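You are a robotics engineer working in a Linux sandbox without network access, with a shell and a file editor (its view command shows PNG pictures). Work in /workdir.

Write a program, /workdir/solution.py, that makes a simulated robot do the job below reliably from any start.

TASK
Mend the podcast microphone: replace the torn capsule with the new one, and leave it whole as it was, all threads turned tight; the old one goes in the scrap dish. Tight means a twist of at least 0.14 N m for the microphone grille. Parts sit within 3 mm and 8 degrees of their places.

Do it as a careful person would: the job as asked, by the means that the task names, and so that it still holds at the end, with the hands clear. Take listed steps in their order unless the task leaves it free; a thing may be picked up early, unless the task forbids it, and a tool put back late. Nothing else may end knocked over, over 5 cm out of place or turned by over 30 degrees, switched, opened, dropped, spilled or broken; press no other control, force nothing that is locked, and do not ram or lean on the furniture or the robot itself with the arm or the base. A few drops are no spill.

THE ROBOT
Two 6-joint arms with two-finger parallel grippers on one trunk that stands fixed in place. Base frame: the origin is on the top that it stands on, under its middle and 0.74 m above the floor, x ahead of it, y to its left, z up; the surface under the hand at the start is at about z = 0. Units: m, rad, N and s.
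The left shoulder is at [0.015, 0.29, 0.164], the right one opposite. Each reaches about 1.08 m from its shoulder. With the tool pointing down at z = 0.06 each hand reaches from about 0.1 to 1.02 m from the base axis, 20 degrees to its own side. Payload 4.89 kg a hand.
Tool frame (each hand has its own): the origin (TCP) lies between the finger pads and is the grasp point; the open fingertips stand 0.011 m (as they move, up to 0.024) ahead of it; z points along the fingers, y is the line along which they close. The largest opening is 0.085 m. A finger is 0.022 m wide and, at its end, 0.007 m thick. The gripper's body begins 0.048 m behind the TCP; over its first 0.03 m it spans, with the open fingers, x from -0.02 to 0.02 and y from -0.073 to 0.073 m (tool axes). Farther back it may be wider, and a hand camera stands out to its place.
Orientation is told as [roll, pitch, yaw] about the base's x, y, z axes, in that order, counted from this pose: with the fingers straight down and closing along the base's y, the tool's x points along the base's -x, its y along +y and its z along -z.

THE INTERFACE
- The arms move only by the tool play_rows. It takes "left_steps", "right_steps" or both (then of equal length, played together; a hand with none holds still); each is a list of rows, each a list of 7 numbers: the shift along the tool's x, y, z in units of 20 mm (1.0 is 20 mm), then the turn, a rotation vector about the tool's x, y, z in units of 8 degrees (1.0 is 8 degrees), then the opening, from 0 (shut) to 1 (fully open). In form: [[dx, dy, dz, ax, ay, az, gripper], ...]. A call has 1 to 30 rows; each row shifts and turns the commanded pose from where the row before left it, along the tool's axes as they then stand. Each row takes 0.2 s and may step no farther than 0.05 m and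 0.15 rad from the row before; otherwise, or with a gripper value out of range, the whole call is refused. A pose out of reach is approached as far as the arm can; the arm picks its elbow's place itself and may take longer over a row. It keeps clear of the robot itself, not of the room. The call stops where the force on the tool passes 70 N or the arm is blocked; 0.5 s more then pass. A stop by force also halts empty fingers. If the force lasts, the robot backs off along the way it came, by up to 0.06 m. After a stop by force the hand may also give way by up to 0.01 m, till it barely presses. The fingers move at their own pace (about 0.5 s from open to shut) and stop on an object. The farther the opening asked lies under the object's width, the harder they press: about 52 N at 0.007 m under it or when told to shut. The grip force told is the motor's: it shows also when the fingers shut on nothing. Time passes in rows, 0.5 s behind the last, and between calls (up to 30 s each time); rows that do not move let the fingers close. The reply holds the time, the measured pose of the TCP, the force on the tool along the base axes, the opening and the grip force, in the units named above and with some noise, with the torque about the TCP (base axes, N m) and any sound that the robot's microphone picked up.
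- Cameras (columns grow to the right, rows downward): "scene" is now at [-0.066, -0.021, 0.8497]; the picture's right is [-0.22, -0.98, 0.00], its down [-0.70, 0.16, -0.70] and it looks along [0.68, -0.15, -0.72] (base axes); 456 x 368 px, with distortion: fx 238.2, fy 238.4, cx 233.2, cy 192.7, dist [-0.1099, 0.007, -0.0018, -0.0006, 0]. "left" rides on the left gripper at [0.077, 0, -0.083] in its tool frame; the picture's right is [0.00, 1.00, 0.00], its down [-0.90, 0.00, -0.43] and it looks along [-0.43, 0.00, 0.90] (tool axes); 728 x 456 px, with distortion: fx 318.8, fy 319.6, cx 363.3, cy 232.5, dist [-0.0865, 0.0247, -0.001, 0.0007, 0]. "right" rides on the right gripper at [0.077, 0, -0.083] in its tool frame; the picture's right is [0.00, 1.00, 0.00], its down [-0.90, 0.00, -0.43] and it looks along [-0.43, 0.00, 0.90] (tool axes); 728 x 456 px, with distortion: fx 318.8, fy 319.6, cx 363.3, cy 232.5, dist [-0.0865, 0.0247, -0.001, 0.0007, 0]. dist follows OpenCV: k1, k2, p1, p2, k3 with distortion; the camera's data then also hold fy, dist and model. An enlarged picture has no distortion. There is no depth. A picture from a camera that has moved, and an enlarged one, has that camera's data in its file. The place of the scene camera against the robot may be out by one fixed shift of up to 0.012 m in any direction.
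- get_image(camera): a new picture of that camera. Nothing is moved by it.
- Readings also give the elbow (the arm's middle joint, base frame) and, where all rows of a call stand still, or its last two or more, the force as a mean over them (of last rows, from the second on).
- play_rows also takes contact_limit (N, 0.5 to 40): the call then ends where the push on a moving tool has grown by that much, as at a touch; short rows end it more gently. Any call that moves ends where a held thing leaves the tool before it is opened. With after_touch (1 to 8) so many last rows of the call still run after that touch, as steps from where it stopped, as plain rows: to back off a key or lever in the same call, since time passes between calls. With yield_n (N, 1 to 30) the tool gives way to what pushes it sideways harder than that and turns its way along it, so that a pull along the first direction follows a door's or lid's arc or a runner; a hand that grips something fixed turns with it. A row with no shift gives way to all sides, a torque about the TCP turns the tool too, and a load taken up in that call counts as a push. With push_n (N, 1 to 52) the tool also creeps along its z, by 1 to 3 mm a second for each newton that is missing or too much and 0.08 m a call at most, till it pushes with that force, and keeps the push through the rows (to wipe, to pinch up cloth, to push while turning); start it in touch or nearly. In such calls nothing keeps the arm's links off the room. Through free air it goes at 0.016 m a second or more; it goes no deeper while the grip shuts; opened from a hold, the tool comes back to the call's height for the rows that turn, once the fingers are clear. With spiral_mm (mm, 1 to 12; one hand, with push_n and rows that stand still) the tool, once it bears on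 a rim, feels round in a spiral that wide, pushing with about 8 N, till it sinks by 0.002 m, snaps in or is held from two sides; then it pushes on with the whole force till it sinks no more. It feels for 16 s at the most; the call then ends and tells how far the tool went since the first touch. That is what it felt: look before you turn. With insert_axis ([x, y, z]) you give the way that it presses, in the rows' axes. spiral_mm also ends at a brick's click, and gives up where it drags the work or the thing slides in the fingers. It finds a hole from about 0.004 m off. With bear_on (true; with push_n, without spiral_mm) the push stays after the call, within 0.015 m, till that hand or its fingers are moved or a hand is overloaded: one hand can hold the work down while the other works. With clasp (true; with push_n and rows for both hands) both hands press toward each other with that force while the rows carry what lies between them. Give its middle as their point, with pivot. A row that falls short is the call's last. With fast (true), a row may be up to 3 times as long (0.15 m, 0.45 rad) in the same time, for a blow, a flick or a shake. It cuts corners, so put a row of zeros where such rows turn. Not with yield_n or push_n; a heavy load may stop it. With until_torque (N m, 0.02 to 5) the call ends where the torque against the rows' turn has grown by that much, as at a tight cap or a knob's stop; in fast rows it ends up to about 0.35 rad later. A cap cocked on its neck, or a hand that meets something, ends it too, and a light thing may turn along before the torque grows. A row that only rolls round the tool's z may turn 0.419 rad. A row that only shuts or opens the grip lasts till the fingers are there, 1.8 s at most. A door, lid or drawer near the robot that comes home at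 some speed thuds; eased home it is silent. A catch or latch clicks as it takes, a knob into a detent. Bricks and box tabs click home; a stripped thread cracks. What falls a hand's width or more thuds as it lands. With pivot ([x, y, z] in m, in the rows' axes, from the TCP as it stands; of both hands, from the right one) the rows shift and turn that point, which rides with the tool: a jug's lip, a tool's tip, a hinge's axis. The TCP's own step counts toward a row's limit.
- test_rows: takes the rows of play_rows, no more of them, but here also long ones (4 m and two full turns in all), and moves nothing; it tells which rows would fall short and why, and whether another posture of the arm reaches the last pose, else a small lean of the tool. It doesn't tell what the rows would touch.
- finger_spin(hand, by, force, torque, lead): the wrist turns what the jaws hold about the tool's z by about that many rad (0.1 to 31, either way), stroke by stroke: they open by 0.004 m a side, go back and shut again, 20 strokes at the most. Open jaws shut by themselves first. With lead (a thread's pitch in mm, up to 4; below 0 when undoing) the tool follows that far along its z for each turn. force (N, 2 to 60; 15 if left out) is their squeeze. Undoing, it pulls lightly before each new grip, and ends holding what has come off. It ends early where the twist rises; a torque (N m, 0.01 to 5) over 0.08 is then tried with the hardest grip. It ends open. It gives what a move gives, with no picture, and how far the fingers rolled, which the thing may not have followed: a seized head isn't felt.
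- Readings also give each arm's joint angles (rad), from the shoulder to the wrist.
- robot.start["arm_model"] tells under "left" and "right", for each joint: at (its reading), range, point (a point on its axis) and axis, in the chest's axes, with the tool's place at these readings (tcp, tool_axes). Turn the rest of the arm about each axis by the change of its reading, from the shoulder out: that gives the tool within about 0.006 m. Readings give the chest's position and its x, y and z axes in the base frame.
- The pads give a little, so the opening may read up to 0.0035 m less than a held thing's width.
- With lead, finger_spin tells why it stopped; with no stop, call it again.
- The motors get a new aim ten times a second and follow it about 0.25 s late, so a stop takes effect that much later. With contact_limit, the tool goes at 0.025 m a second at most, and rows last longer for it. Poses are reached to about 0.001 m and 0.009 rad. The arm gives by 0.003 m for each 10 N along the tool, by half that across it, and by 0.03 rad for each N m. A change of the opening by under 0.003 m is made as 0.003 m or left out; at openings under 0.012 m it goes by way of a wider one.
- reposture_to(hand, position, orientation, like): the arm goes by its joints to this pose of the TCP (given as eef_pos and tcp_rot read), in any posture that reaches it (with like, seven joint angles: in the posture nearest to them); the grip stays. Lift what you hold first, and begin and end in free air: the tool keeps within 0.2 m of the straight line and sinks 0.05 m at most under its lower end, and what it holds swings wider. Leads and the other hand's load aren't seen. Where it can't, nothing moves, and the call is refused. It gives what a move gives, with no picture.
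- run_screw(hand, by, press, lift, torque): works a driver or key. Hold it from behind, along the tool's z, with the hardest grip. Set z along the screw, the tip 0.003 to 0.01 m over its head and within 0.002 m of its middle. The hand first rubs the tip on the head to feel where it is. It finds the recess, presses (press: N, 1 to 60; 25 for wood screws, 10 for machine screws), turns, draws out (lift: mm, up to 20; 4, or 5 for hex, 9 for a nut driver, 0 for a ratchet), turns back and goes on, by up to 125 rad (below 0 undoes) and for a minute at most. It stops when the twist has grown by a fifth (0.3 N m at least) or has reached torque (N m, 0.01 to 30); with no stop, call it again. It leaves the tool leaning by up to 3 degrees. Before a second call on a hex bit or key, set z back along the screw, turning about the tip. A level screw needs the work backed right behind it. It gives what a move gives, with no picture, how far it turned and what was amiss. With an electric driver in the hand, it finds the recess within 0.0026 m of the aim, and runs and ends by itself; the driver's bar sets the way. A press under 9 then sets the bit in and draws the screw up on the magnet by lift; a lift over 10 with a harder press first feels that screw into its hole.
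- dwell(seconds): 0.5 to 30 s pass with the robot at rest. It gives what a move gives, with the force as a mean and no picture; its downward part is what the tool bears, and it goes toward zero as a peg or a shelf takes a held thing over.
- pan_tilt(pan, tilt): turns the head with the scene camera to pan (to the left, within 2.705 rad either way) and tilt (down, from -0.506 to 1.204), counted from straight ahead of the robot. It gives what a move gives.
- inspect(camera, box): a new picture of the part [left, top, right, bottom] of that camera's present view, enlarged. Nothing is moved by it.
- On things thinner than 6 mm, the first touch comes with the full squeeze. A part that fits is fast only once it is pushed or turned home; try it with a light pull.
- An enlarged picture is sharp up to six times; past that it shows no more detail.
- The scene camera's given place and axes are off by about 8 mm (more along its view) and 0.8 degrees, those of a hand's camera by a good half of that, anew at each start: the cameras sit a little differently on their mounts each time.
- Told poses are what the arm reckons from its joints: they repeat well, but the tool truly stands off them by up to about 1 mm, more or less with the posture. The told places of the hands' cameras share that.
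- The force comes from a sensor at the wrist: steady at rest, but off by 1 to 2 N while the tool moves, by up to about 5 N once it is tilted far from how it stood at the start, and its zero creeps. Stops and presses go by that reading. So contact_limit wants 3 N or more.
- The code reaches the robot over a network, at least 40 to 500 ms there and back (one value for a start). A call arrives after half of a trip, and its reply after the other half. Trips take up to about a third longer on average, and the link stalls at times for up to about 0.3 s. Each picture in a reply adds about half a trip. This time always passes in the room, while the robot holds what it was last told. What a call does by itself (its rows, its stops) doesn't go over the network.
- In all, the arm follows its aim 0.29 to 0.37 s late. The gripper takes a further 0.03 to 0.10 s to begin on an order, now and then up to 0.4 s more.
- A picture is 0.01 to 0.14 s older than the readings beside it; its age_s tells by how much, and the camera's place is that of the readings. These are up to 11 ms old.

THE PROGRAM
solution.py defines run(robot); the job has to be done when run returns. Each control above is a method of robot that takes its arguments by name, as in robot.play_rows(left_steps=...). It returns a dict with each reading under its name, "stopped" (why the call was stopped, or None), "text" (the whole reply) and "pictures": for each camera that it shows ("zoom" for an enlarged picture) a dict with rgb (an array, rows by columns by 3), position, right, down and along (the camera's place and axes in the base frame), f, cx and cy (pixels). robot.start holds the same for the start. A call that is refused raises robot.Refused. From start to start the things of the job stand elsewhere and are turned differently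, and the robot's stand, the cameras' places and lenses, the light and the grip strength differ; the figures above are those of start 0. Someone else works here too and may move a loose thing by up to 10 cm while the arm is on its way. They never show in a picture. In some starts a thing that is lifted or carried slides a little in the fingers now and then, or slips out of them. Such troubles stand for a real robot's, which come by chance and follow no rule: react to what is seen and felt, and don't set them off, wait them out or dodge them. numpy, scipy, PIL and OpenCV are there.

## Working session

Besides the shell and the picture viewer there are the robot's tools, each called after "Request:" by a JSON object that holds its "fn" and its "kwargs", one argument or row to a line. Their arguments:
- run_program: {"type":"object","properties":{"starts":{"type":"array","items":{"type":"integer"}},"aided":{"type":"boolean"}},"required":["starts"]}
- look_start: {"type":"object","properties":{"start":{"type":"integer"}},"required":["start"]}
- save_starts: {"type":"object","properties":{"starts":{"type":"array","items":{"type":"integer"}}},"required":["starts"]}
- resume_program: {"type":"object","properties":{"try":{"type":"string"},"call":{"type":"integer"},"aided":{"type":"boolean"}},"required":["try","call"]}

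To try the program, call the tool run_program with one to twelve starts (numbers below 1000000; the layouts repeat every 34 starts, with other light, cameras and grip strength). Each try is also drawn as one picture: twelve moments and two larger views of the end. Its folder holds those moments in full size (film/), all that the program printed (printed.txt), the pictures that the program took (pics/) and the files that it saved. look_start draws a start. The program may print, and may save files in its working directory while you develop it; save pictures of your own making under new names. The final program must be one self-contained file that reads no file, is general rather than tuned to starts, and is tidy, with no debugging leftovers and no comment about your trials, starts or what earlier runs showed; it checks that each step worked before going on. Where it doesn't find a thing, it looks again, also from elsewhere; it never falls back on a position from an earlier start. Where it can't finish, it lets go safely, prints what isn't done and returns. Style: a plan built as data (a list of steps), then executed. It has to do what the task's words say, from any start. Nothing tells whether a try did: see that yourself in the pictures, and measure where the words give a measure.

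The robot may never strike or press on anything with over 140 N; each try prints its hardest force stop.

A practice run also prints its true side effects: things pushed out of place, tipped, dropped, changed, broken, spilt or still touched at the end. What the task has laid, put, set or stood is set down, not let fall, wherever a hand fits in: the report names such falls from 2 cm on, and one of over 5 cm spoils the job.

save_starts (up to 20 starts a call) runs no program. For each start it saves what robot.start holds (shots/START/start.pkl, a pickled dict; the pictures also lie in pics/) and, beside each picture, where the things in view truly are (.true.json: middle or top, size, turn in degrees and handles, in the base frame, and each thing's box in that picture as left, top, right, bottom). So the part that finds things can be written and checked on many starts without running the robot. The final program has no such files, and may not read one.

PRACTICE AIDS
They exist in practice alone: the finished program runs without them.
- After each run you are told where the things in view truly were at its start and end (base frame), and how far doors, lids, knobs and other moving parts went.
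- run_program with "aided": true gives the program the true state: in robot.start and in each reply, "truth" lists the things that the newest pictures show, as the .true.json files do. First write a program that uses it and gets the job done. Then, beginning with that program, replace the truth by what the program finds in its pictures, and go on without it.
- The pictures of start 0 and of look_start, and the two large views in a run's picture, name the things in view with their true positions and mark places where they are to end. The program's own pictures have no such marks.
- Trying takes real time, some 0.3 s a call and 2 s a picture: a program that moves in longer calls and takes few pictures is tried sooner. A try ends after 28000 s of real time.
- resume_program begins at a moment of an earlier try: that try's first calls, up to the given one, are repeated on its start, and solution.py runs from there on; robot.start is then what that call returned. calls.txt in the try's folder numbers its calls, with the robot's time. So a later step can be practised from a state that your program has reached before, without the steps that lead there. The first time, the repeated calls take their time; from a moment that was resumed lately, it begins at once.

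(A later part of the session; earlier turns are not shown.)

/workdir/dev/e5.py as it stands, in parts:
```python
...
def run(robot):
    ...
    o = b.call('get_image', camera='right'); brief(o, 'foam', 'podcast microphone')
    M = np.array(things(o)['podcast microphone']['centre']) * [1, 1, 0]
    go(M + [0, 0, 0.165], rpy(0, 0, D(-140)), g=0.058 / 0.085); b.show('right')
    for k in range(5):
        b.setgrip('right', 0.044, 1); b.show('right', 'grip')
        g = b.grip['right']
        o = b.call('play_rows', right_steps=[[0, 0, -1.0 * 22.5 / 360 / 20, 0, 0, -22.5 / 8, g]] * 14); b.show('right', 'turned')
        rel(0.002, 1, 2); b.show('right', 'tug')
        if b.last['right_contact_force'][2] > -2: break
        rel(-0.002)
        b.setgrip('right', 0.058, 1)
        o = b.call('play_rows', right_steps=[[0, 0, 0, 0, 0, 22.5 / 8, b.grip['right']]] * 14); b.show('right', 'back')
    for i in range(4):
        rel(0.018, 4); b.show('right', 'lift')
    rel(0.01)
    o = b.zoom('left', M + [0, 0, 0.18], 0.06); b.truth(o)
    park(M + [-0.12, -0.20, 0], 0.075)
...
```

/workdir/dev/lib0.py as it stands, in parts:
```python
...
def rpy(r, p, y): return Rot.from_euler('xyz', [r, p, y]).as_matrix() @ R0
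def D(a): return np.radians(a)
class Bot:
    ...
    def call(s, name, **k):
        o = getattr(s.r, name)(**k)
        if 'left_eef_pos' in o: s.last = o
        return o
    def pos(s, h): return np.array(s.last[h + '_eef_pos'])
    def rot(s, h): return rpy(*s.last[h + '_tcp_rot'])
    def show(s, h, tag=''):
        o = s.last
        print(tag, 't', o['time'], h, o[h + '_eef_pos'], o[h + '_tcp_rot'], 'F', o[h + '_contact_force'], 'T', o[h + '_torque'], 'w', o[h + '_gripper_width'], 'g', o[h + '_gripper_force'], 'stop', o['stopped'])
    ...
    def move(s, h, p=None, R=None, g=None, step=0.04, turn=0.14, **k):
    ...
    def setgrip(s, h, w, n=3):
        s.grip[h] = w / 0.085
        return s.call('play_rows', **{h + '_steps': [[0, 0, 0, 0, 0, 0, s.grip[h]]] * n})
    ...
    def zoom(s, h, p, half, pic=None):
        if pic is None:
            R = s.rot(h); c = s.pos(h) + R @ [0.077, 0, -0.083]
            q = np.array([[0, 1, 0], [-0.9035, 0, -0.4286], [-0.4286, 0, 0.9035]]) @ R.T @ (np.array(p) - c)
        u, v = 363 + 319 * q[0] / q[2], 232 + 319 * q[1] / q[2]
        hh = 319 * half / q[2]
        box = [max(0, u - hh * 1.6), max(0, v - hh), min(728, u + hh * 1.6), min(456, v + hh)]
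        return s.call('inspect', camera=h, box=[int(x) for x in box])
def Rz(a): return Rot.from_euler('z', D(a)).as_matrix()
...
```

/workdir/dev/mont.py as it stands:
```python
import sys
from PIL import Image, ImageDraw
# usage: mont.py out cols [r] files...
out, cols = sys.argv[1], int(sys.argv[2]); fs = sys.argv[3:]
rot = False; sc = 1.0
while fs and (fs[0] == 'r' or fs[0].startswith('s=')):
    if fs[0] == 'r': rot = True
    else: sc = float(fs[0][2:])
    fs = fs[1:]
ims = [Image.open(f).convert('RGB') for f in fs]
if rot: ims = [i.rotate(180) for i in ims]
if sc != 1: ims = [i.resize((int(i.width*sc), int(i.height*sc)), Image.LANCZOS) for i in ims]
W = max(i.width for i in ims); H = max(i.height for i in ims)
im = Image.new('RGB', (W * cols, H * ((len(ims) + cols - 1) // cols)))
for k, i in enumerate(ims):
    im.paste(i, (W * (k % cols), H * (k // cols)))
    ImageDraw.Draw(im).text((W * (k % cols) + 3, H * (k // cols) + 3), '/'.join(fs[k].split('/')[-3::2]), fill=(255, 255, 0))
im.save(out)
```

View /tmp/m.png

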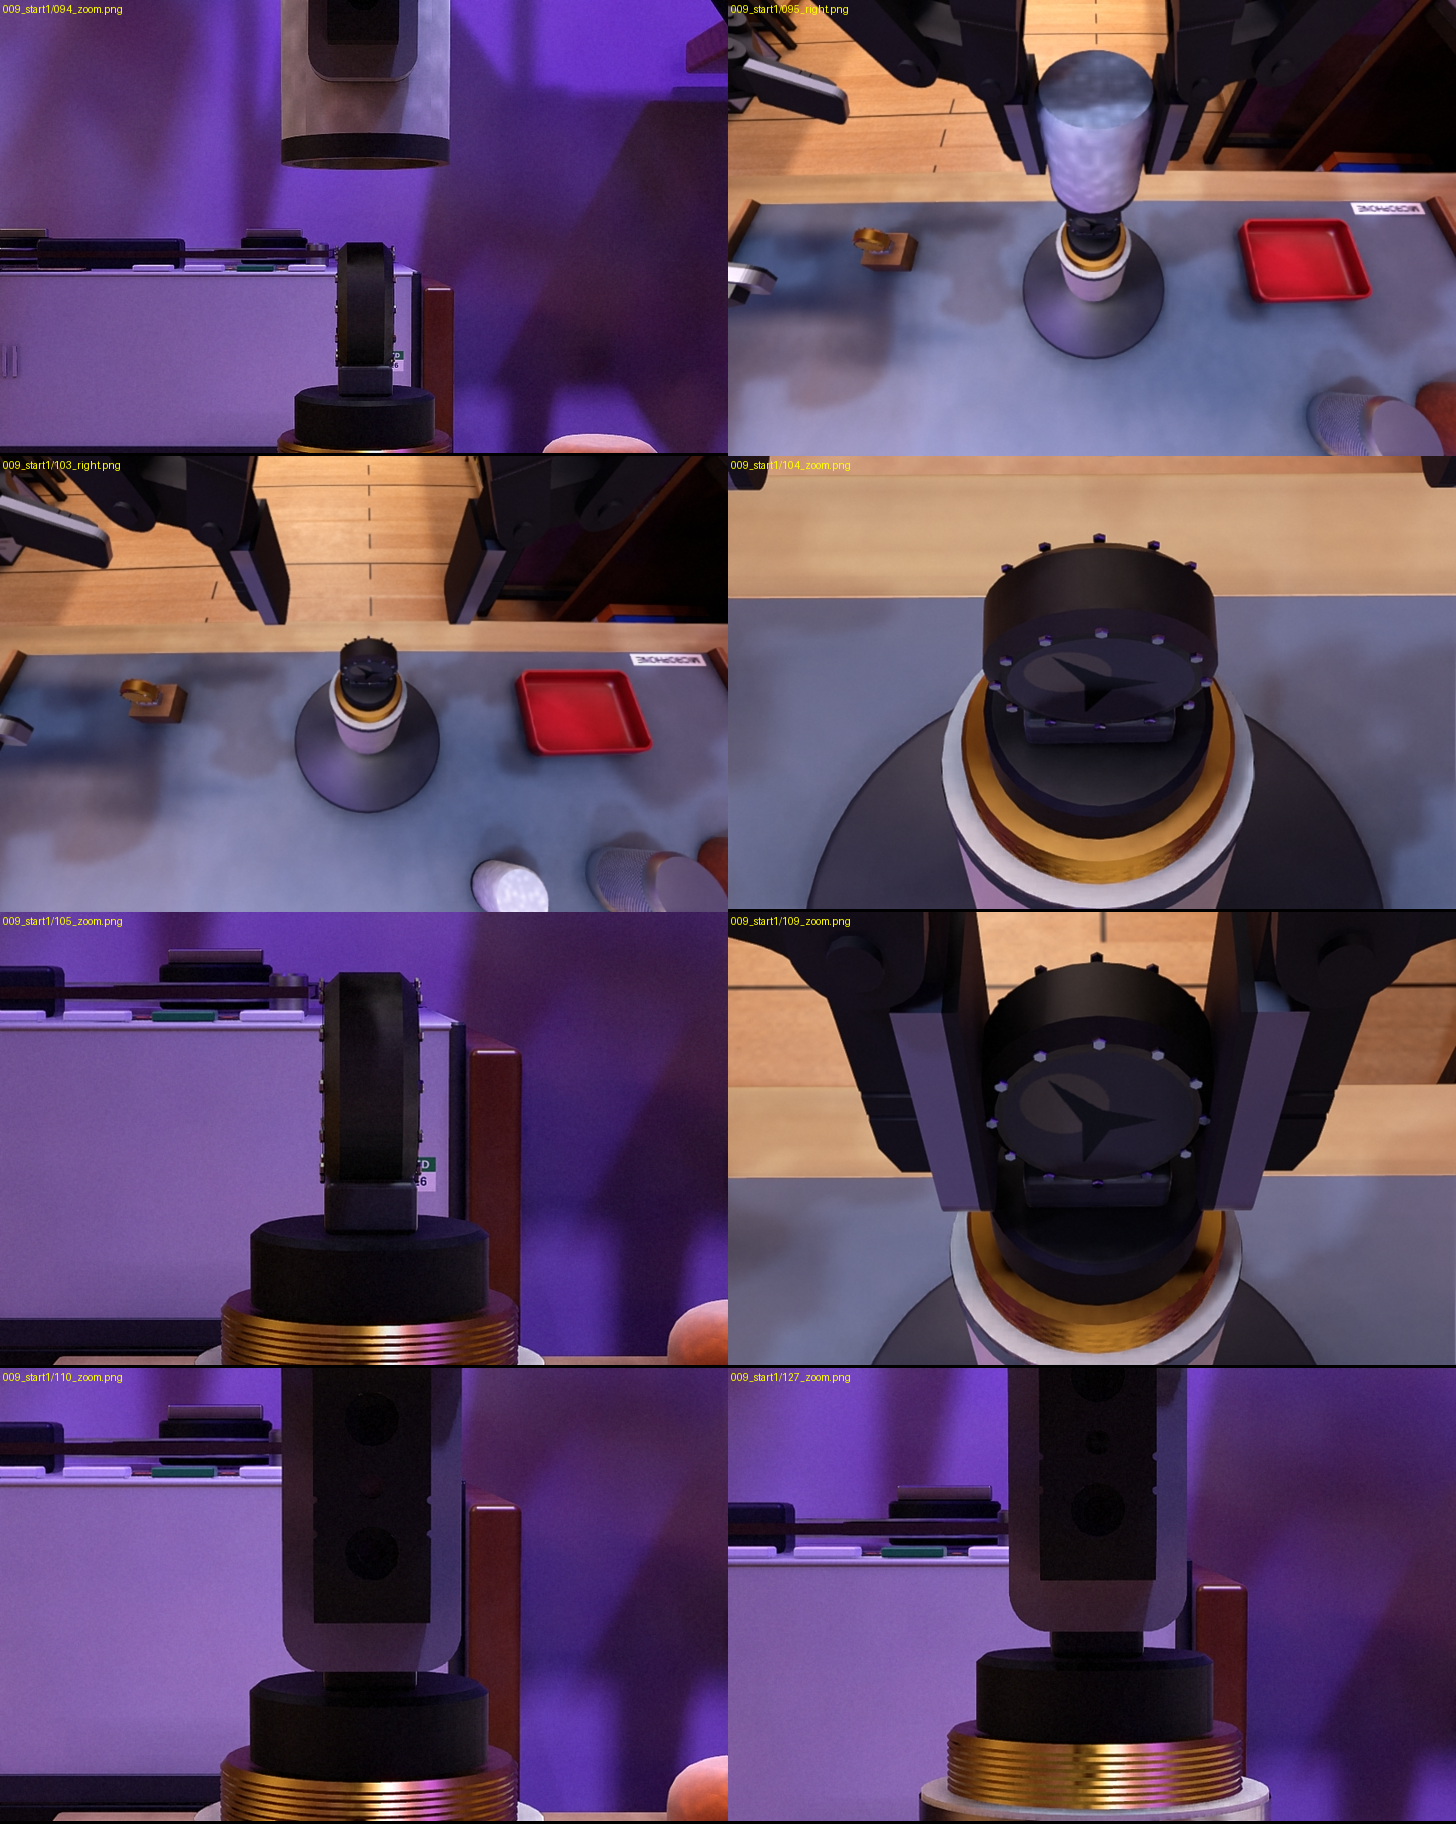

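```bash
cd /workdir; sed -n '60,90p' runs/009_start1/calls.txt | tr '\n' ';'; cat > dev/com.py <<'EOF'
import time
def things(o): return {t['name']: t for t in o['truth'] if 'centre' in t}
def brief(o, *keys):
    for n, t in things(o).items():
        if any(k in n for k in keys) and 'tray' not in n: print('     ', n, t['centre'], t.get('size'), t.get('yaw'), t.get('tilt'), t.get('foot_top_z'))
def helpers(b):
    def go(p, R=None, h='right', **k):
        for i in range(3):
            o = b.move(h, p, R, **k)
            if not o['stopped']: return o
            b.show(h, 'STOP')
            if 'left the tool' not in o['stopped']: raise RuntimeError
    def rel(dz, n=1, still=0, h='right', **k):
        g = b.grip[h]
        d = b.rot(h).T @ (np.array([0, 0, dz]) if np.isscalar(dz) else np.array(dz)) / n / 0.02
        return b.call('play_rows', **{h + '_steps': [[*map(float, d), 0, 0, 0, g]] * n + [[0, 0, 0, 0, 0, 0, g]] * still}, **k)
    def park(P, zlow):
        z = b.pos('right')[2]
        go(P + [0, 0, z], rpy(0, 0, 0)); go(P + [0, 0, zlow])
        rel(-0.04, 4, contact_limit=3); b.show('right', 'parked')
    return go, rel, park
EOF
cat > dev/e7.py <<'EOF'
def run(robot):
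    b = Bot(robot); go, rel, park = helpers(b)
    M = np.array([0.59, -0.0145, 0])
    obs = b.pos('left'), b.rot('left')
    RH = Rz(-90) @ rpy(0, D(-65), 0); H = M + [0, 0, 0.085]
    go(H - RH[:, 2] * 0.07, RH, 'left', g=0.07 / 0.085); go(H, RH, 'left', step=0.02); b.show('left')
    b.setgrip('left', 0.0, 1); b.show('left')
    rel(-0.003, 1, 2, 'left'); b.show('left')
    o = b.call('get_image', camera='right'); brief(o, 'torn', 'podcast microphone')
    C = np.array(things(o)['torn capsule']['centre'])
    go([C[0], C[1], 0.1665], g=0.042 / 0.085); b.show('right')
    b.setgrip('right', 0.0, 1); b.show('right', 'grip')
    for i in range(12):
        rel(0.002, 1, 2); b.show('right', 'pull'); print('      left', b.last['left_contact_force'], b.last['left_eef_pos'], b.last['text'].split('head pan')[1][22:])
    rel(0.02, 2)
    o = b.zoom('right', M + [0, 0, 0.185], 0.045); brief(o, 'torn', 'podcast microphone')
    b.setgrip('left', 0.085, 1); rel(-RH[:, 2] * 0.07, 2, h='left'); go(*obs, 'left')
    o = b.zoom('left', M + [0, 0, 0.16], 0.03); brief(o, 'torn', 'podcast microphone')
    park(M + [0.02, -0.20, 0], 0.07)
    b.setgrip('right', 0.042, 1); rel(0.17, 5)
    o = b.call('get_image', camera='right'); brief(o, 'torn', 'dish')
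    go(M + [0.05, 0, 0.2])
    o = b.zoom('right', M + [0, 0, 0.138], 0.018); brief(o, 'podcast microphone')
    go(M + [0, 0, 0.2])
    o = b.zoom('right', M + [0, 0, 0.138], 0.025)
    go(obs[0] + [-0.1, 0.2, 0.05], obs[1], 'left')
    N = np.array([0.62, 0.185, 0])
    go(N + [0, 0, 0.2]); go(N + [0, 0, 0.11])
    o = b.zoom('right', N + [0, 0, 0.045], 0.03); brief(o, 'new')
    go(N + [0, 0, 0.0605]); b.show('right')
    b.setgrip('right', 0.0, 1); b.show('right', 'grip')
    for i in range(4):
        rel(0.002, 1, 2); b.show('right', 'pull')
    rel(0.04, 4)
    o = b.zoom('right', N + [0, 0, 0.085], 0.045); brief(o, 'new')
    go(N + [0, 0, 0.2]); go(M + [0, 0, 0.2]); go(*obs, 'left')
    go(M + [0, 0, 0.181]); b.show('right')
    o = b.zoom('left', M + [0, 0, 0.15], 0.025); brief(o, 'new', 'podcast microphone')
    o = b.zoom('right', M + [0, 0, 0.16], 0.035)
EOF
cat dev/lib0.py dev/com.py dev/e7.py > solution.py
```

```text
60 105.7 s play_rows;61 105.9 s get_image;62 106.2 s inspect;63 106.4 s inspect;64 107.8 s play_rows;65 109.1 s play_rows;66 110.5 s play_rows;67 112.0 s play_rows;68 113.4 s play_rows;69 114.9 s play_rows;70 116.4 s play_rows;71 117.8 s play_rows;72 119.3 s play_rows;73 121.8 s play_rows;74 121.9 s inspect;75 122.2 s get_image;76 124.0 s play_rows;77 125.6 s play_rows;78 127.7 s play_rows;79 128.9 s play_rows;80 130.8 s play_rows;81 132.5 s play_rows;82 132.6 s get_image;83 132.9 s inspect;84 133.2 s inspect;85 134.5 s play_rows;86 136.0 s play_rows;87 136.2 s inspect;88 136.5 s inspect;89 138.1 s play_rows;90 139.5 s play_rows;
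```

Request:
{"fn": "resume_program", "kwargs": {
  "try": "runs/009_start1",
  "call": 81,
  "aided": true
}}

```text
start 1: the program ran to its end; ended at 203 s after 53 calls; force stops 0; side effects: mic capsule is still touched; picture: runs/010_start1/film.png
truly, at the start (base frame, m): foam windscreen middle [0.59, -0.015, 0.164], turned 90.0 degrees; new capsule middle [0.62, 0.185, 0.045], turned 90.0 degrees; microphone grille middle [0.59, -0.015, 0.153], turned 90.0 degrees; scrap dish top [0.61, -0.215, 0.014], turned 90.0 degrees; scrap dish middle [0.61, -0.215, 0.021], turned 90.0 degrees; podcast microphone middle [0.59, -0.015, 0.074], turned 90.0 degrees; podcast microphone tray middle [0.52, -0.015, 0.016], turned 90.0 degrees; microphone leaflet middle [0.223, -0.093, 0.133], turned 90.0 degrees
truly, at the end (base frame, m): inner pop screen middle [0.47, -0.114, 0.035], turned 93.0 degrees; foam windscreen middle [0.47, -0.316, 0.042], turned 91.0 degrees; new capsule middle [0.59, -0.014, 0.165], turned 90.0 degrees; microphone grille middle [0.471, -0.214, 0.043], turned 96.0 degrees; torn capsule middle [0.609, -0.214, 0.036], turned 91.0 degrees; scrap dish top [0.61, -0.215, 0.014], turned 90.0 degrees; podcast microphone middle [0.59, -0.013, 0.074], turned 92.0 degrees; podcast microphone tray middle [0.52, -0.015, 0.016], turned 90.0 degrees; scrap dish middle [0.61, -0.215, 0.021], turned 90.0 degrees; microphone leaflet middle [0.223, -0.093, 0.133], turned 90.0 degrees
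0151, 0.0817] ]
pull t 158.9 right [0.59, -0.0139, 0.1886] [0.0, 0.002, 0.0] F [0.1, -0.3, -0.5] T [0.05, 0.0, -0.02] w 0.0289 g 39.3 stop None
      left [-0.7, 2.6, 3.6] [0.5907, -0.0149, 0.0815] ]
pull t 160.4 right [0.5899, -0.0136, 0.1902] [0.0, 0.002, 0.0] F [0.2, 0.2, -0.2] T [-0.03, 0.03, -0.02] w 0.0289 g 38.8 stop None
      left [1.5, 4.1, 2.8] [0.5907, -0.0146, 0.0813] ]
      torn capsule [0.589, -0.013, 0.194] [0.029, 0.012, 0.043] 91.0 1 [0.172, 0.215]
      podcast microphone [0.59, -0.013, 0.074] [0.13, 0.13, 0.128] 92.0 0 [0.01, 0.138]
      torn capsule [0.589, -0.014, 0.194] [0.029, 0.012, 0.043] 91.0 1 [0.173, 0.216]
      podcast microphone [0.59, -0.013, 0.074] [0.13, 0.13, 0.128] 92.0 0 [0.01, 0.138]
parked t 172.3 right [0.6102, -0.2137, 0.0521] [0.0, 0.002, 0.0] F [0.1, 0.0, 1.5] T [0.0, 0.0, 0.0] w 0.0289 g 39.0 stop stopped in row 3 (right hand): the force on the tool changed by as much as was asked; the commanded pose now lies on the row's line, as far along as the tool got
      torn capsule [0.609, -0.214, 0.036] [0.029, 0.012, 0.043] 91.0 1 [0.014, 0.057]
      scrap dish [0.61, -0.215, 0.021] [0.11, 0.08, 0.022] 90.0 0 [0.01, 0.032]
      podcast microphone [0.59, -0.013, 0.074] [0.13, 0.13, 0.128] 92.0 0 [0.01, 0.138]
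      new capsule [0.62, 0.185, 0.045] [0.029, 0.012, 0.043] 90.0 0 [0.023, 0.066]
 t 186.8 right [0.6199, 0.185, 0.0602] [0.0, 0.002, 0.0] F [0.2, 0.3, 0.6] T [-0.04, 0.03, 0.0] w 0.0422 g 0.0 stop None
grip t 188.0 right [0.6198, 0.1849, 0.0604] [0.0, 0.0, 0.0] F [-0.2, -0.3, 1.2] T [0.01, -0.02, -0.01] w 0.0289 g 39.9 stop None
pull t 189.5 right [0.6197, 0.1851, 0.0619] [0.0, 0.002, 0.0] F [0.4, 0.0, -0.4] T [0.01, 0.05, -0.01] w 0.0289 g 38.8 stop None
pull t 191.0 right [0.6199, 0.1849, 0.0638] [0.0, 0.002, 0.0] F [-0.1, 0.3, -0.2] T [-0.03, 0.0, -0.02] w 0.0289 g 38.8 stop None
pull t 192.5 right [0.6196, 0.1851, 0.0656] [0.0, 0.002, 0.0] F [0.8, -0.2, -0.5] T [0.03, 0.11, -0.02] w 0.0289 g 38.1 stop None
pull t 193.9 right [0.6195, 0.185, 0.0676] [0.0, 0.002, 0.0] F [0.3, -0.7, -0.2] T [0.1, 0.05, -0.02] w 0.0289 g 38.8 stop None
      new capsule [0.62, 0.186, 0.092] [0.029, 0.012, 0.043] 90.0 0 [0.07, 0.114]
 t 202.7 right [0.5897, -0.0143, 0.1815] [0.0, 0.002, 0.0] F [0.3, 0.4, 0.1] T [-0.04, 0.04, 0.0] w 0.0289 g 39.2 stop None
      new capsule [0.59, -0.014, 0.165] [0.029, 0.012, 0.043] 90.0 0 [0.144, 0.187]
      podcast microphone [0.59, -0.013, 0.074] [0.13, 0.13, 0.128] 92.0 0 [0.01, 0.138]
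```

```bash
cd /workdir; R=$(ls -d runs/* | tail -1); cut -c1-200 $R/printed.txt; P=$R/pics; python3 dev/mont.py /tmp/m.png 2 r $(ls $P/*.png | sort | tail -10)
```

```text
 t 135.6 left [0.5903, -0.0141, 0.0841] [0.012, -1.131, -1.578] F [-1.8, 3.7, -0.1] T [-0.14, -0.14, 0.19] w 0.0703 g 0.0 stop None
 t 137.8 left [0.5908, -0.0139, 0.084] [0.009, -1.131, -1.574] F [-0.3, 4.1, -0.2] T [-0.28, -0.27, 0.93] w 0.0462 g 38.2 stop None
 t 139.2 left [0.5908, -0.0141, 0.084] [0.009, -1.133, -1.576] F [-1.7, 4.1, 8.7] T [-0.19, -0.12, 1.08] w 0.0462 g 38.8 stop None
      torn capsule [0.59, -0.014, 0.151] [0.029, 0.012, 0.043] 91.0 0 [0.129, 0.172]
      podcast microphone [0.59, -0.014, 0.074] [0.13, 0.13, 0.128] 91.0 0 [0.01, 0.138]
 t 140.8 right [0.5905, -0.014, 0.1666] [0.002, 0.002, 0.0] F [0.6, 0.6, 0.2] T [-0.08, 0.1, 0.0] w 0.0425 g 0.1 stop None
grip t 142.8 right [0.5905, -0.0145, 0.1668] [-0.002, 0.002, 0.0] F [-0.1, -3.7, 0.7] T [0.04, 0.09, 0.01] w 0.0289 g 38.8 stop None
pull t 144.2 right [0.5905, -0.0145, 0.1668] [-0.002, 0.002, 0.0] F [0.7, -3.4, -1.6] T [0.05, 0.06, 0.02] w 0.0289 g 39.2 stop None
      left [-2.8, 5.8, 4.2] [0.5909, -0.0149, 0.0834] ]
pull t 145.7 right [0.5905, -0.0144, 0.1668] [-0.002, 0.002, 0.002] F [1.6, -2.9, -5.7] T [0.05, 0.05, 0.01] w 0.0289 g 39.1 stop None
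      left [-0.9, 4.0, 7.1] [0.5909, -0.015, 0.0833] ]
pull t 147.2 right [0.5903, -0.0142, 0.1668] [0.0, 0.002, 0.003] F [1.3, -2.9, -10.7] T [0.0, 0.01, 0.02] w 0.0289 g 38.8 stop None
      left [-3.2, 3.6, 4.4] [0.5907, -0.0149, 0.0832] ]
pull t 148.6 right [0.5902, -0.0143, 0.1669] [0.0, 0.002, 0.002] F [0.3, -0.9, -20.9] T [0.02, -0.04, 0.08] w 0.0289 g 39.2 stop None
      left [-1.4, 5.0, 4.0] [0.5906, -0.0149, 0.0833] ]
pull t 150.1 right [0.5902, -0.0137, 0.1765] [0.0, 0.002, 0.0] F [0.0, 0.0, -0.2] T [-0.01, 0.0, -0.02] w 0.0289 g 38.8 stop None
      left [-2.5, 4.5, 3.1] [0.5907, -0.015, 0.0831] ]
heard: pop
pull t 151.6 right [0.59, -0.0138, 0.1784] [0.0, 0.002, 0.0] F [0.5, 0.3, -0.5] T [-0.04, 0.07, -0.01] w 0.0289 g 39.3 stop None
      left [-5.4, 4.1, 4.4] [0.5907, -0.0151, 0.083] ]
pull t 153.0 right [0.59, -0.0138, 0.1804] [0.0, 0.002, 0.0] F [0.5, 0.1, 0.1] T [-0.02, 0.08, -0.02] w 0.0289 g 38.6 stop None
      left [-1.6, 2.3, 7.0] [0.5906, -0.0152, 0.0826] ]
pull t 154.5 right [0.5899, -0.0138, 0.1822] [0.0, 0.002, 0.0] F [-0.2, 0.3, 0.1] T [-0.04, -0.02, -0.02] w 0.0289 g 38.3 stop None
      left [-0.5, 1.4, 6.5] [0.5906, -0.0152, 0.0822] ]
pull t 156.0 right [0.5902, -0.0138, 0.184] [0.0, 0.002, 0.0] F [0.6, 0.1, 0.0] T [-0.02, 0.09, -0.03] w 0.0289 g 39.0 stop None
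      left [-0.4, 4.0, 4.2] [0.5905, -0.0151, 0.082] ]
pull t 157.4 right [0.5899, -0.0139, 0.186] [0.0, 0.002, 0.0] F [0.3, 0.3, 0.0] T [-0.05, 0.04, -0.03] w 0.0289 g 38.5 stop None
      left [-0.1, 4.4, 2.7] [0.5906, -0.0151, 0.0817] ]
pull t 158.9 right [0.59, -0.0139, 0.1886] [0.0, 0.002, 0.0] F [0.1, -0.3, -0.5] T [0.05, 0.0, -0.02] w 0.0289 g 39.3 stop None
      left [-0.7, 2.6, 3.6] [0.5907, -0.0149, 0.0815] ]
pull t 160.4 right [0.5899, -0.0136, 0.1902] [0.0, 0.002, 0.0] F [0.2, 0.2, -0.2] T [-0.03, 0.03, -0.02] w 0.0289 g 38.8 stop None
      left [1.5, 4.1, 2.8] [0.5907, -0.0146, 0.0813] ]
      torn capsule [0.589, -0.013, 0.194] [0.029, 0.012, 0.043] 91.0 1 [0.172, 0.215]
      podcast microphone [0.59, -0.013, 0.074] [0.13, 0.13, 0.128] 92.0 0 [0.01, 0.138]
      torn capsule [0.589, -0.014, 0.194] [0.029, 0.012, 0.043] 91.0 1 [0.173, 0.216]
      podcast microphone [0.59, -0.013, 0.074] [0.13, 0.13, 0.128] 92.0 0 [0.01, 0.138]
parked t 172.3 right [0.6102, -0.2137, 0.0521] [0.0, 0.002, 0.0] F [0.1, 0.0, 1.5] T [0.0, 0.0, 0.0] w 0.0289 g 39.0 stop stopped in row 3 (right hand): the force on the tool changed by as much as was
      torn capsule [0.609, -0.214, 0.036] [0.029, 0.012, 0.043] 91.0 1 [0.014, 0.057]
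      scrap dish [0.61, -0.215, 0.021] [0.11, 0.08, 0.022] 90.0 0 [0.01, 0.032]
      podcast microphone [0.59, -0.013, 0.074] [0.13, 0.13, 0.128] 92.0 0 [0.01, 0.138]
      new capsule [0.62, 0.185, 0.045] [0.029, 0.012, 0.043] 90.0 0 [0.023, 0.066]
 t 186.8 right [0.6199, 0.185, 0.0602] [0.0, 0.002, 0.0] F [0.2, 0.3, 0.6] T [-0.04, 0.03, 0.0] w 0.0422 g 0.0 stop None
grip t 188.0 right [0.6198, 0.1849, 0.0604] [0.0, 0.0, 0.0] F [-0.2, -0.3, 1.2] T [0.01, -0.02, -0.01] w 0.0289 g 39.9 stop None
pull t 189.5 right [0.6197, 0.1851, 0.0619] [0.0, 0.002, 0.0] F [0.4, 0.0, -0.4] T [0.01, 0.05, -0.01] w 0.0289 g 38.8 stop None
pull t 191.0 right [0.6199, 0.1849, 0.0638] [0.0, 0.002, 0.0] F [-0.1, 0.3, -0.2] T [-0.03, 0.0, -0.02] w 0.0289 g 38.8 stop None
pull t 192.5 right [0.6196, 0.1851, 0.0656] [0.0, 0.002, 0.0] F [0.8, -0.2, -0.5] T [0.03, 0.11, -0.02] w 0.0289 g 38.1 stop None
pull t 193.9 right [0.6195, 0.185, 0.0676] [0.0, 0.002, 0.0] F [0.3, -0.7, -0.2] T [0.1, 0.05, -0.02] w 0.0289 g 38.8 stop None
      new capsule [0.62, 0.186, 0.092] [0.029, 0.012, 0.043] 90.0 0 [0.07, 0.114]
 t 202.7 right [0.5897, -0.0143, 0.1815] [0.0, 0.002, 0.0] F [0.3, 0.4, 0.1] T [-0.04, 0.04, 0.0] w 0.0289 g 39.2 stop None
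      new capsule [0.59, -0.014, 0.165] [0.029, 0.012, 0.043] 90.0 0 [0.144, 0.187]
      podcast microphone [0.59, -0.013, 0.074] [0.13, 0.13, 0.128] 92.0 0 [0.01, 0.138]
```

View /tmp/m.png

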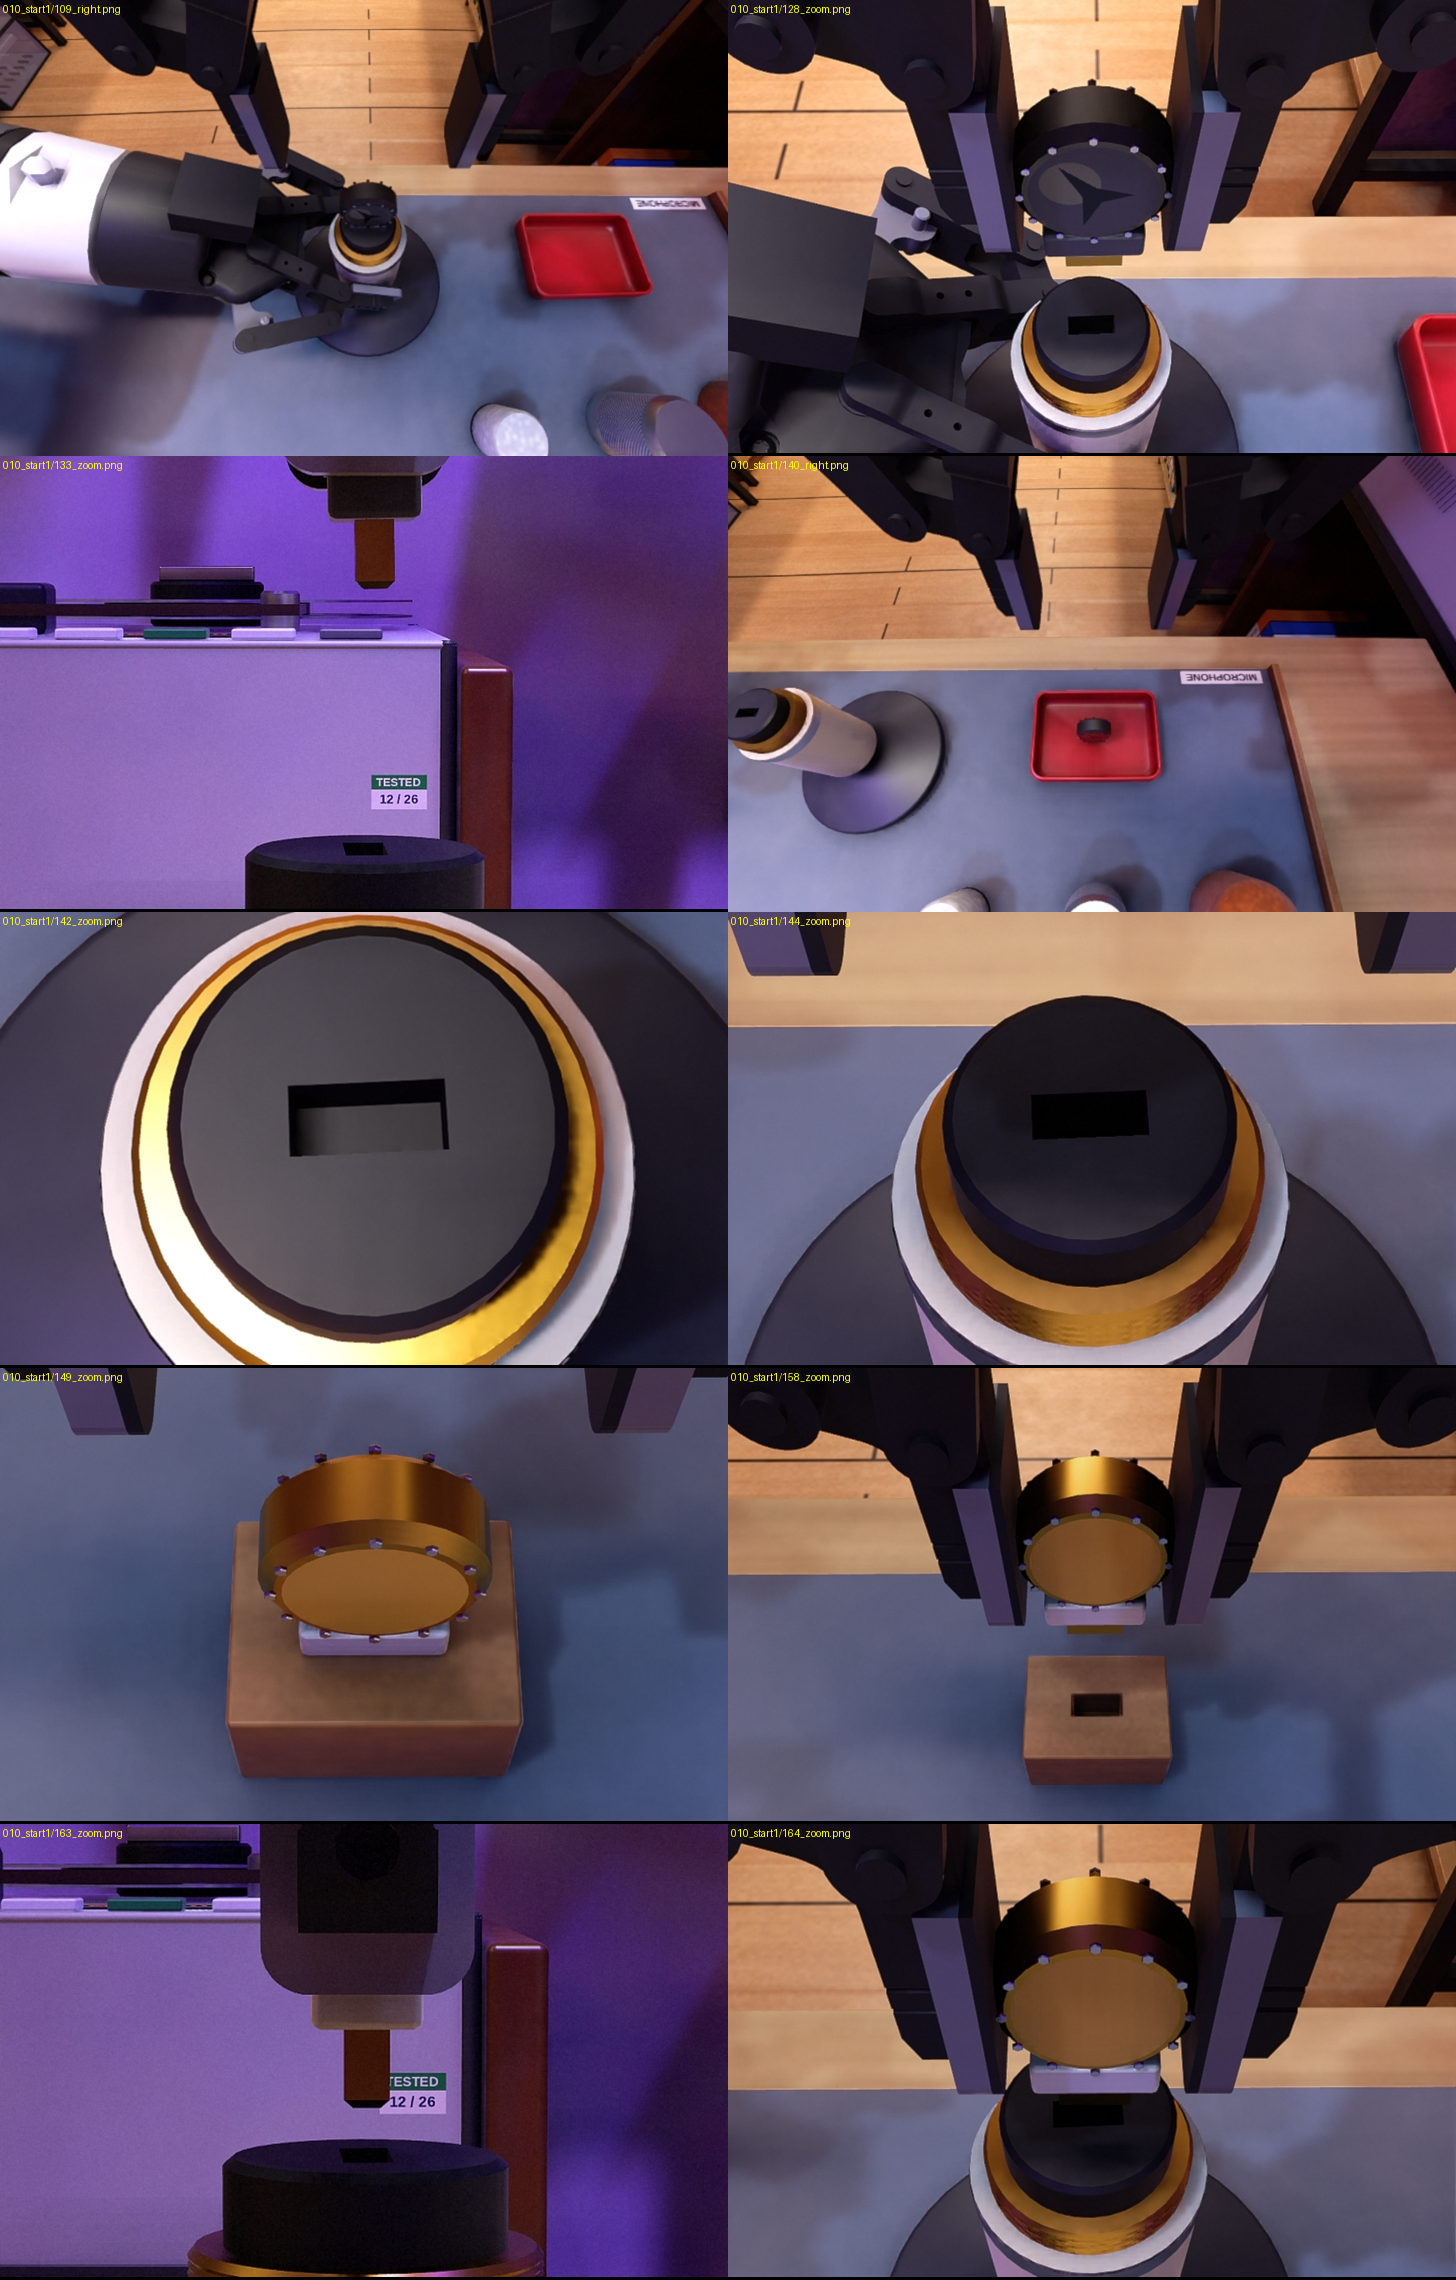

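```bash
cd /workdir; tail -2 runs/010_start1/calls.txt; cat > dev/e8.py <<'EOF'
def run(robot):
    b = Bot(robot); go, rel, park = helpers(b); b.grip['right'] = 0.0
    def heard(): return b.last['text'].split('head pan')[1][24:].replace('\n', ' | ')
    M = np.array([0.59, -0.0137, 0])
    go(M + [0, 0, 0.179], rpy(0, 0, D(2)))
    for i in range(12):
        rel(-0.002, 1, 2); b.show('right', 'push'); print(heard())
        if b.last['right_contact_force'][2] > 40: break
    o = b.zoom('left', M + [0, 0, 0.15], 0.025); brief(o, 'new', 'podcast microphone')
    for i in range(6):
        rel(0.003, 1, 2); b.show('right', 'tug')
        if b.last['right_contact_force'][2] < -4: break
    rel(-0.002)
    b.setgrip('right', 0.045, 1); rel(0.06, 2)
    o = b.zoom('left', M + [0, 0, 0.15], 0.025); brief(o, 'new', 'podcast microphone')
    M = np.array(things(o)['podcast microphone']['centre']) * [1, 1, 0]
    P = np.array([0.47, -0.114, 0])
    go(P + [0, 0, 0.22], rpy(0, 0, 0), g=0.06 / 0.085); go(P + [0, 0, 0.13])
    b.call('get_image', camera='right'); b.zoom('right', P + [0, 0, 0.035], 0.04)
    go(P + [0, 0, 0.048]); b.setgrip('right', 0.035, 1); b.show('right')
    go(P + [0, 0, 0.24]); go(M + [0, 0, 0.24]); go(M + [0, 0, 0.216])
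    o = b.zoom('left', M + [0, 0, 0.17], 0.045); brief(o, 'pop', 'podcast microphone')
    b.zoom('right', M + [0, 0, 0.19], 0.05)
    rel(-0.055, 11, contact_limit=4); b.show('right', 'pop on')
    b.setgrip('right', 0.055, 1); rel(0.07, 2)
    o = b.zoom('left', M + [0, 0, 0.15], 0.04); brief(o, 'pop', 'podcast microphone')
    P = np.array([0.471, -0.214, 0])
    go(P + [0, 0, 0.23], rpy(0, 0, 0), g=0.07 / 0.085); go(P + [0, 0, 0.14])
    b.call('get_image', camera='right'); b.zoom('right', P + [0, 0, 0.045], 0.05)
    go(P + [0, 0, 0.056]); b.setgrip('right', 0.043, 1); b.show('right')
    go(P + [0, 0, 0.25]); go(M + [0, 0, 0.25]); go(M + [0, 0, 0.23])
    o = b.zoom('left', M + [0, 0, 0.18], 0.045); brief(o, 'grille', 'podcast microphone')
    b.zoom('right', M + [0, 0, 0.2], 0.06)
    rel(-0.07, 14, contact_limit=4); b.show('right', 'grille on')
    o = b.zoom('left', M + [0, 0, 0.14], 0.03); brief(o, 'grille', 'podcast microphone')
    def turn(deg, n, dz=0, **k):
        return b.call('play_rows', right_steps=[[0, 0, -dz / n / 0.02, 0, 0, -deg / n / 8, b.grip['right']]] * n, **k)
    turn(170, 8); b.show('right', 'back-turned'); print(heard())
    for k in range(6):
        rel(-0.001)
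        turn(-310, 14, -0.00086, until_torque=0.12); b.show('right', 'screwed'); print(heard())
        stop = b.last['stopped']
        o = b.zoom('left', M + [0, 0, 0.14], 0.03); brief(o, 'grille', 'podcast microphone')
        if stop: break
        b.setgrip('right', 0.058, 1); turn(310, 14, 0.001); b.setgrip('right', 0.04, 1)
    for k in range(6):
        turn(-3, 1); rel(0, 1, 2); b.show('right', 'tight'); print(heard())
        if abs(b.last['right_torque'][2]) > 0.25: break
    o = b.zoom('left', M + [0, 0, 0.14], 0.03); brief(o, 'grille', 'podcast microphone')
EOF
cat dev/lib0.py dev/com.py dev/e8.py > solution.py; python3 dev/mont.py /tmp/m.png 3 $(ls runs/010_start1/film/*.png | sed -n '2,7p')
```

```text
133 202.9 s inspect
134 203.2 s inspect
```

Request:
{"fn": "resume_program", "kwargs": {
  "try": "runs/010_start1",
  "call": 134,
  "aided": true
}}

```text
start 1: the program ran to its end; ended at 342 s after 93 calls; force stops 0; side effects: mic grille is still touched; picture: runs/011_start1/film.png
truly, at the start (base frame, m): foam windscreen middle [0.59, -0.015, 0.164], turned 90.0 degrees; new capsule middle [0.62, 0.185, 0.045], turned 90.0 degrees; microphone grille middle [0.59, -0.015, 0.153], turned 90.0 degrees; scrap dish top [0.61, -0.215, 0.014], turned 90.0 degrees; scrap dish middle [0.61, -0.215, 0.021], turned 90.0 degrees; podcast microphone middle [0.59, -0.015, 0.074], turned 90.0 degrees; podcast microphone tray middle [0.52, -0.015, 0.016], turned 90.0 degrees; microphone leaflet middle [0.223, -0.093, 0.133], turned 90.0 degrees
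truly, at the end (base frame, m): inner pop screen middle [0.592, -0.012, 0.153], turned 88.0 degrees; foam windscreen middle [0.47, -0.316, 0.042], turned 91.0 degrees; microphone grille middle [0.592, -0.012, 0.153], turned -45.0 degrees; torn capsule middle [0.61, -0.214, 0.036], turned 91.0 degrees; scrap dish top [0.61, -0.215, 0.014], turned 90.0 degrees; podcast microphone middle [0.592, -0.012, 0.074], turned 88.0 degrees; podcast microphone tray middle [0.52, -0.015, 0.016], turned 90.0 degrees; scrap dish middle [0.61, -0.215, 0.021], turned 90.0 degrees; microphone leaflet middle [0.223, -0.093, 0.133], turned 90.0 degrees
0.01, 0.138]
screwed t 288.8 right [0.5909, -0.0126, 0.172] [0.002, 0.002, -2.438] F [1.1, 2.6, 4.2] T [-0.12, -0.16, 0.01] w 0.0474 g 37.8 stop None

      microphone grille [0.591, -0.013, 0.155] [0.048, 0.048, 0.066] 11.0 0 [0.122, 0.188]
      podcast microphone [0.591, -0.013, 0.074] [0.13, 0.13, 0.128] 92.0 0 [0.01, 0.138]
screwed t 302.3 right [0.5909, -0.0128, 0.1705] [-0.002, 0.002, -2.435] F [-2.7, -0.7, 5.5] T [-0.05, 0.05, 0.02] w 0.0477 g 38.0 stop None

      microphone grille [0.591, -0.013, 0.154] [0.048, 0.048, 0.066] 61.0 0 [0.121, 0.187]
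      podcast microphone [0.591, -0.013, 0.074] [0.13, 0.13, 0.128] 92.0 0 [0.01, 0.138]
screwed t 315.1 right [0.5908, -0.0127, 0.1694] [-0.002, 0.002, -2.443] F [-0.8, -0.7, 4.9] T [0.02, 0.04, 0.01] w 0.0477 g 38.3 stop None

      microphone grille [0.591, -0.013, 0.153] [0.048, 0.048, 0.066] 111.0 0 [0.12, 0.186]
      podcast microphone [0.591, -0.013, 0.074] [0.13, 0.13, 0.128] 92.0 0 [0.01, 0.138]
screwed t 326.2 right [0.5899, -0.0132, 0.1689] [0.002, -0.001, 0.478] F [2.2, 2.7, -0.2] T [-0.05, 0.07, -0.13] w 0.0466 g 37.3 stop stopped in row 9 (right hand): the torque grew by the amount asked; the commanded pose is now the measured one
stopped in row 9 (right hand): the torque grew by the amount asked; the commanded pose is now the measured one
      microphone grille [0.592, -0.012, 0.153] [0.048, 0.048, 0.066] -28.0 0 [0.12, 0.186]
      podcast microphone [0.592, -0.012, 0.074] [0.13, 0.13, 0.128] 88.0 0 [0.01, 0.138]
tight t 329.0 right [0.5899, -0.0132, 0.1689] [0.004, -0.002, 0.463] F [0.7, 3.0, 0.5] T [0.01, 0.05, 0.14] w 0.0466 g 37.7 stop None

tight t 331.5 right [0.5898, -0.0132, 0.1689] [0.003, -0.001, 0.408] F [0.5, 3.6, 0.3] T [-0.06, 0.03, 0.16] w 0.0466 g 37.6 stop None

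tight t 334.1 right [0.5898, -0.0132, 0.1689] [0.004, -0.002, 0.356] F [0.5, 3.3, 1.0] T [-0.03, 0.03, 0.19] w 0.0466 g 37.2 stop None

tight t 336.6 right [0.5897, -0.0132, 0.1689] [0.003, -0.002, 0.309] F [1.1, 3.7, 0.4] T [-0.09, 0.12, 0.21] w 0.0466 g 37.6 stop None

tight t 339.1 right [0.5897, -0.0132, 0.1689] [0.003, -0.001, 0.255] F [1.0, 3.7, 0.0] T [-0.08, 0.11, 0.2] w 0.0466 g 37.2 stop None

tight t 341.7 right [0.5897, -0.0131, 0.1689] [0.004, -0.002, 0.204] F [0.9, 3.9, 0.3] T [-0.1, 0.09, 0.2] w 0.0466 g 37.1 stop None

      microphone grille [0.592, -0.012, 0.153] [0.048, 0.048, 0.066] -45.0 0 [0.12, 0.186]
      podcast microphone [0.592, -0.012, 0.074] [0.13, 0.13, 0.128] 88.0 0 [0.01, 0.138]
```

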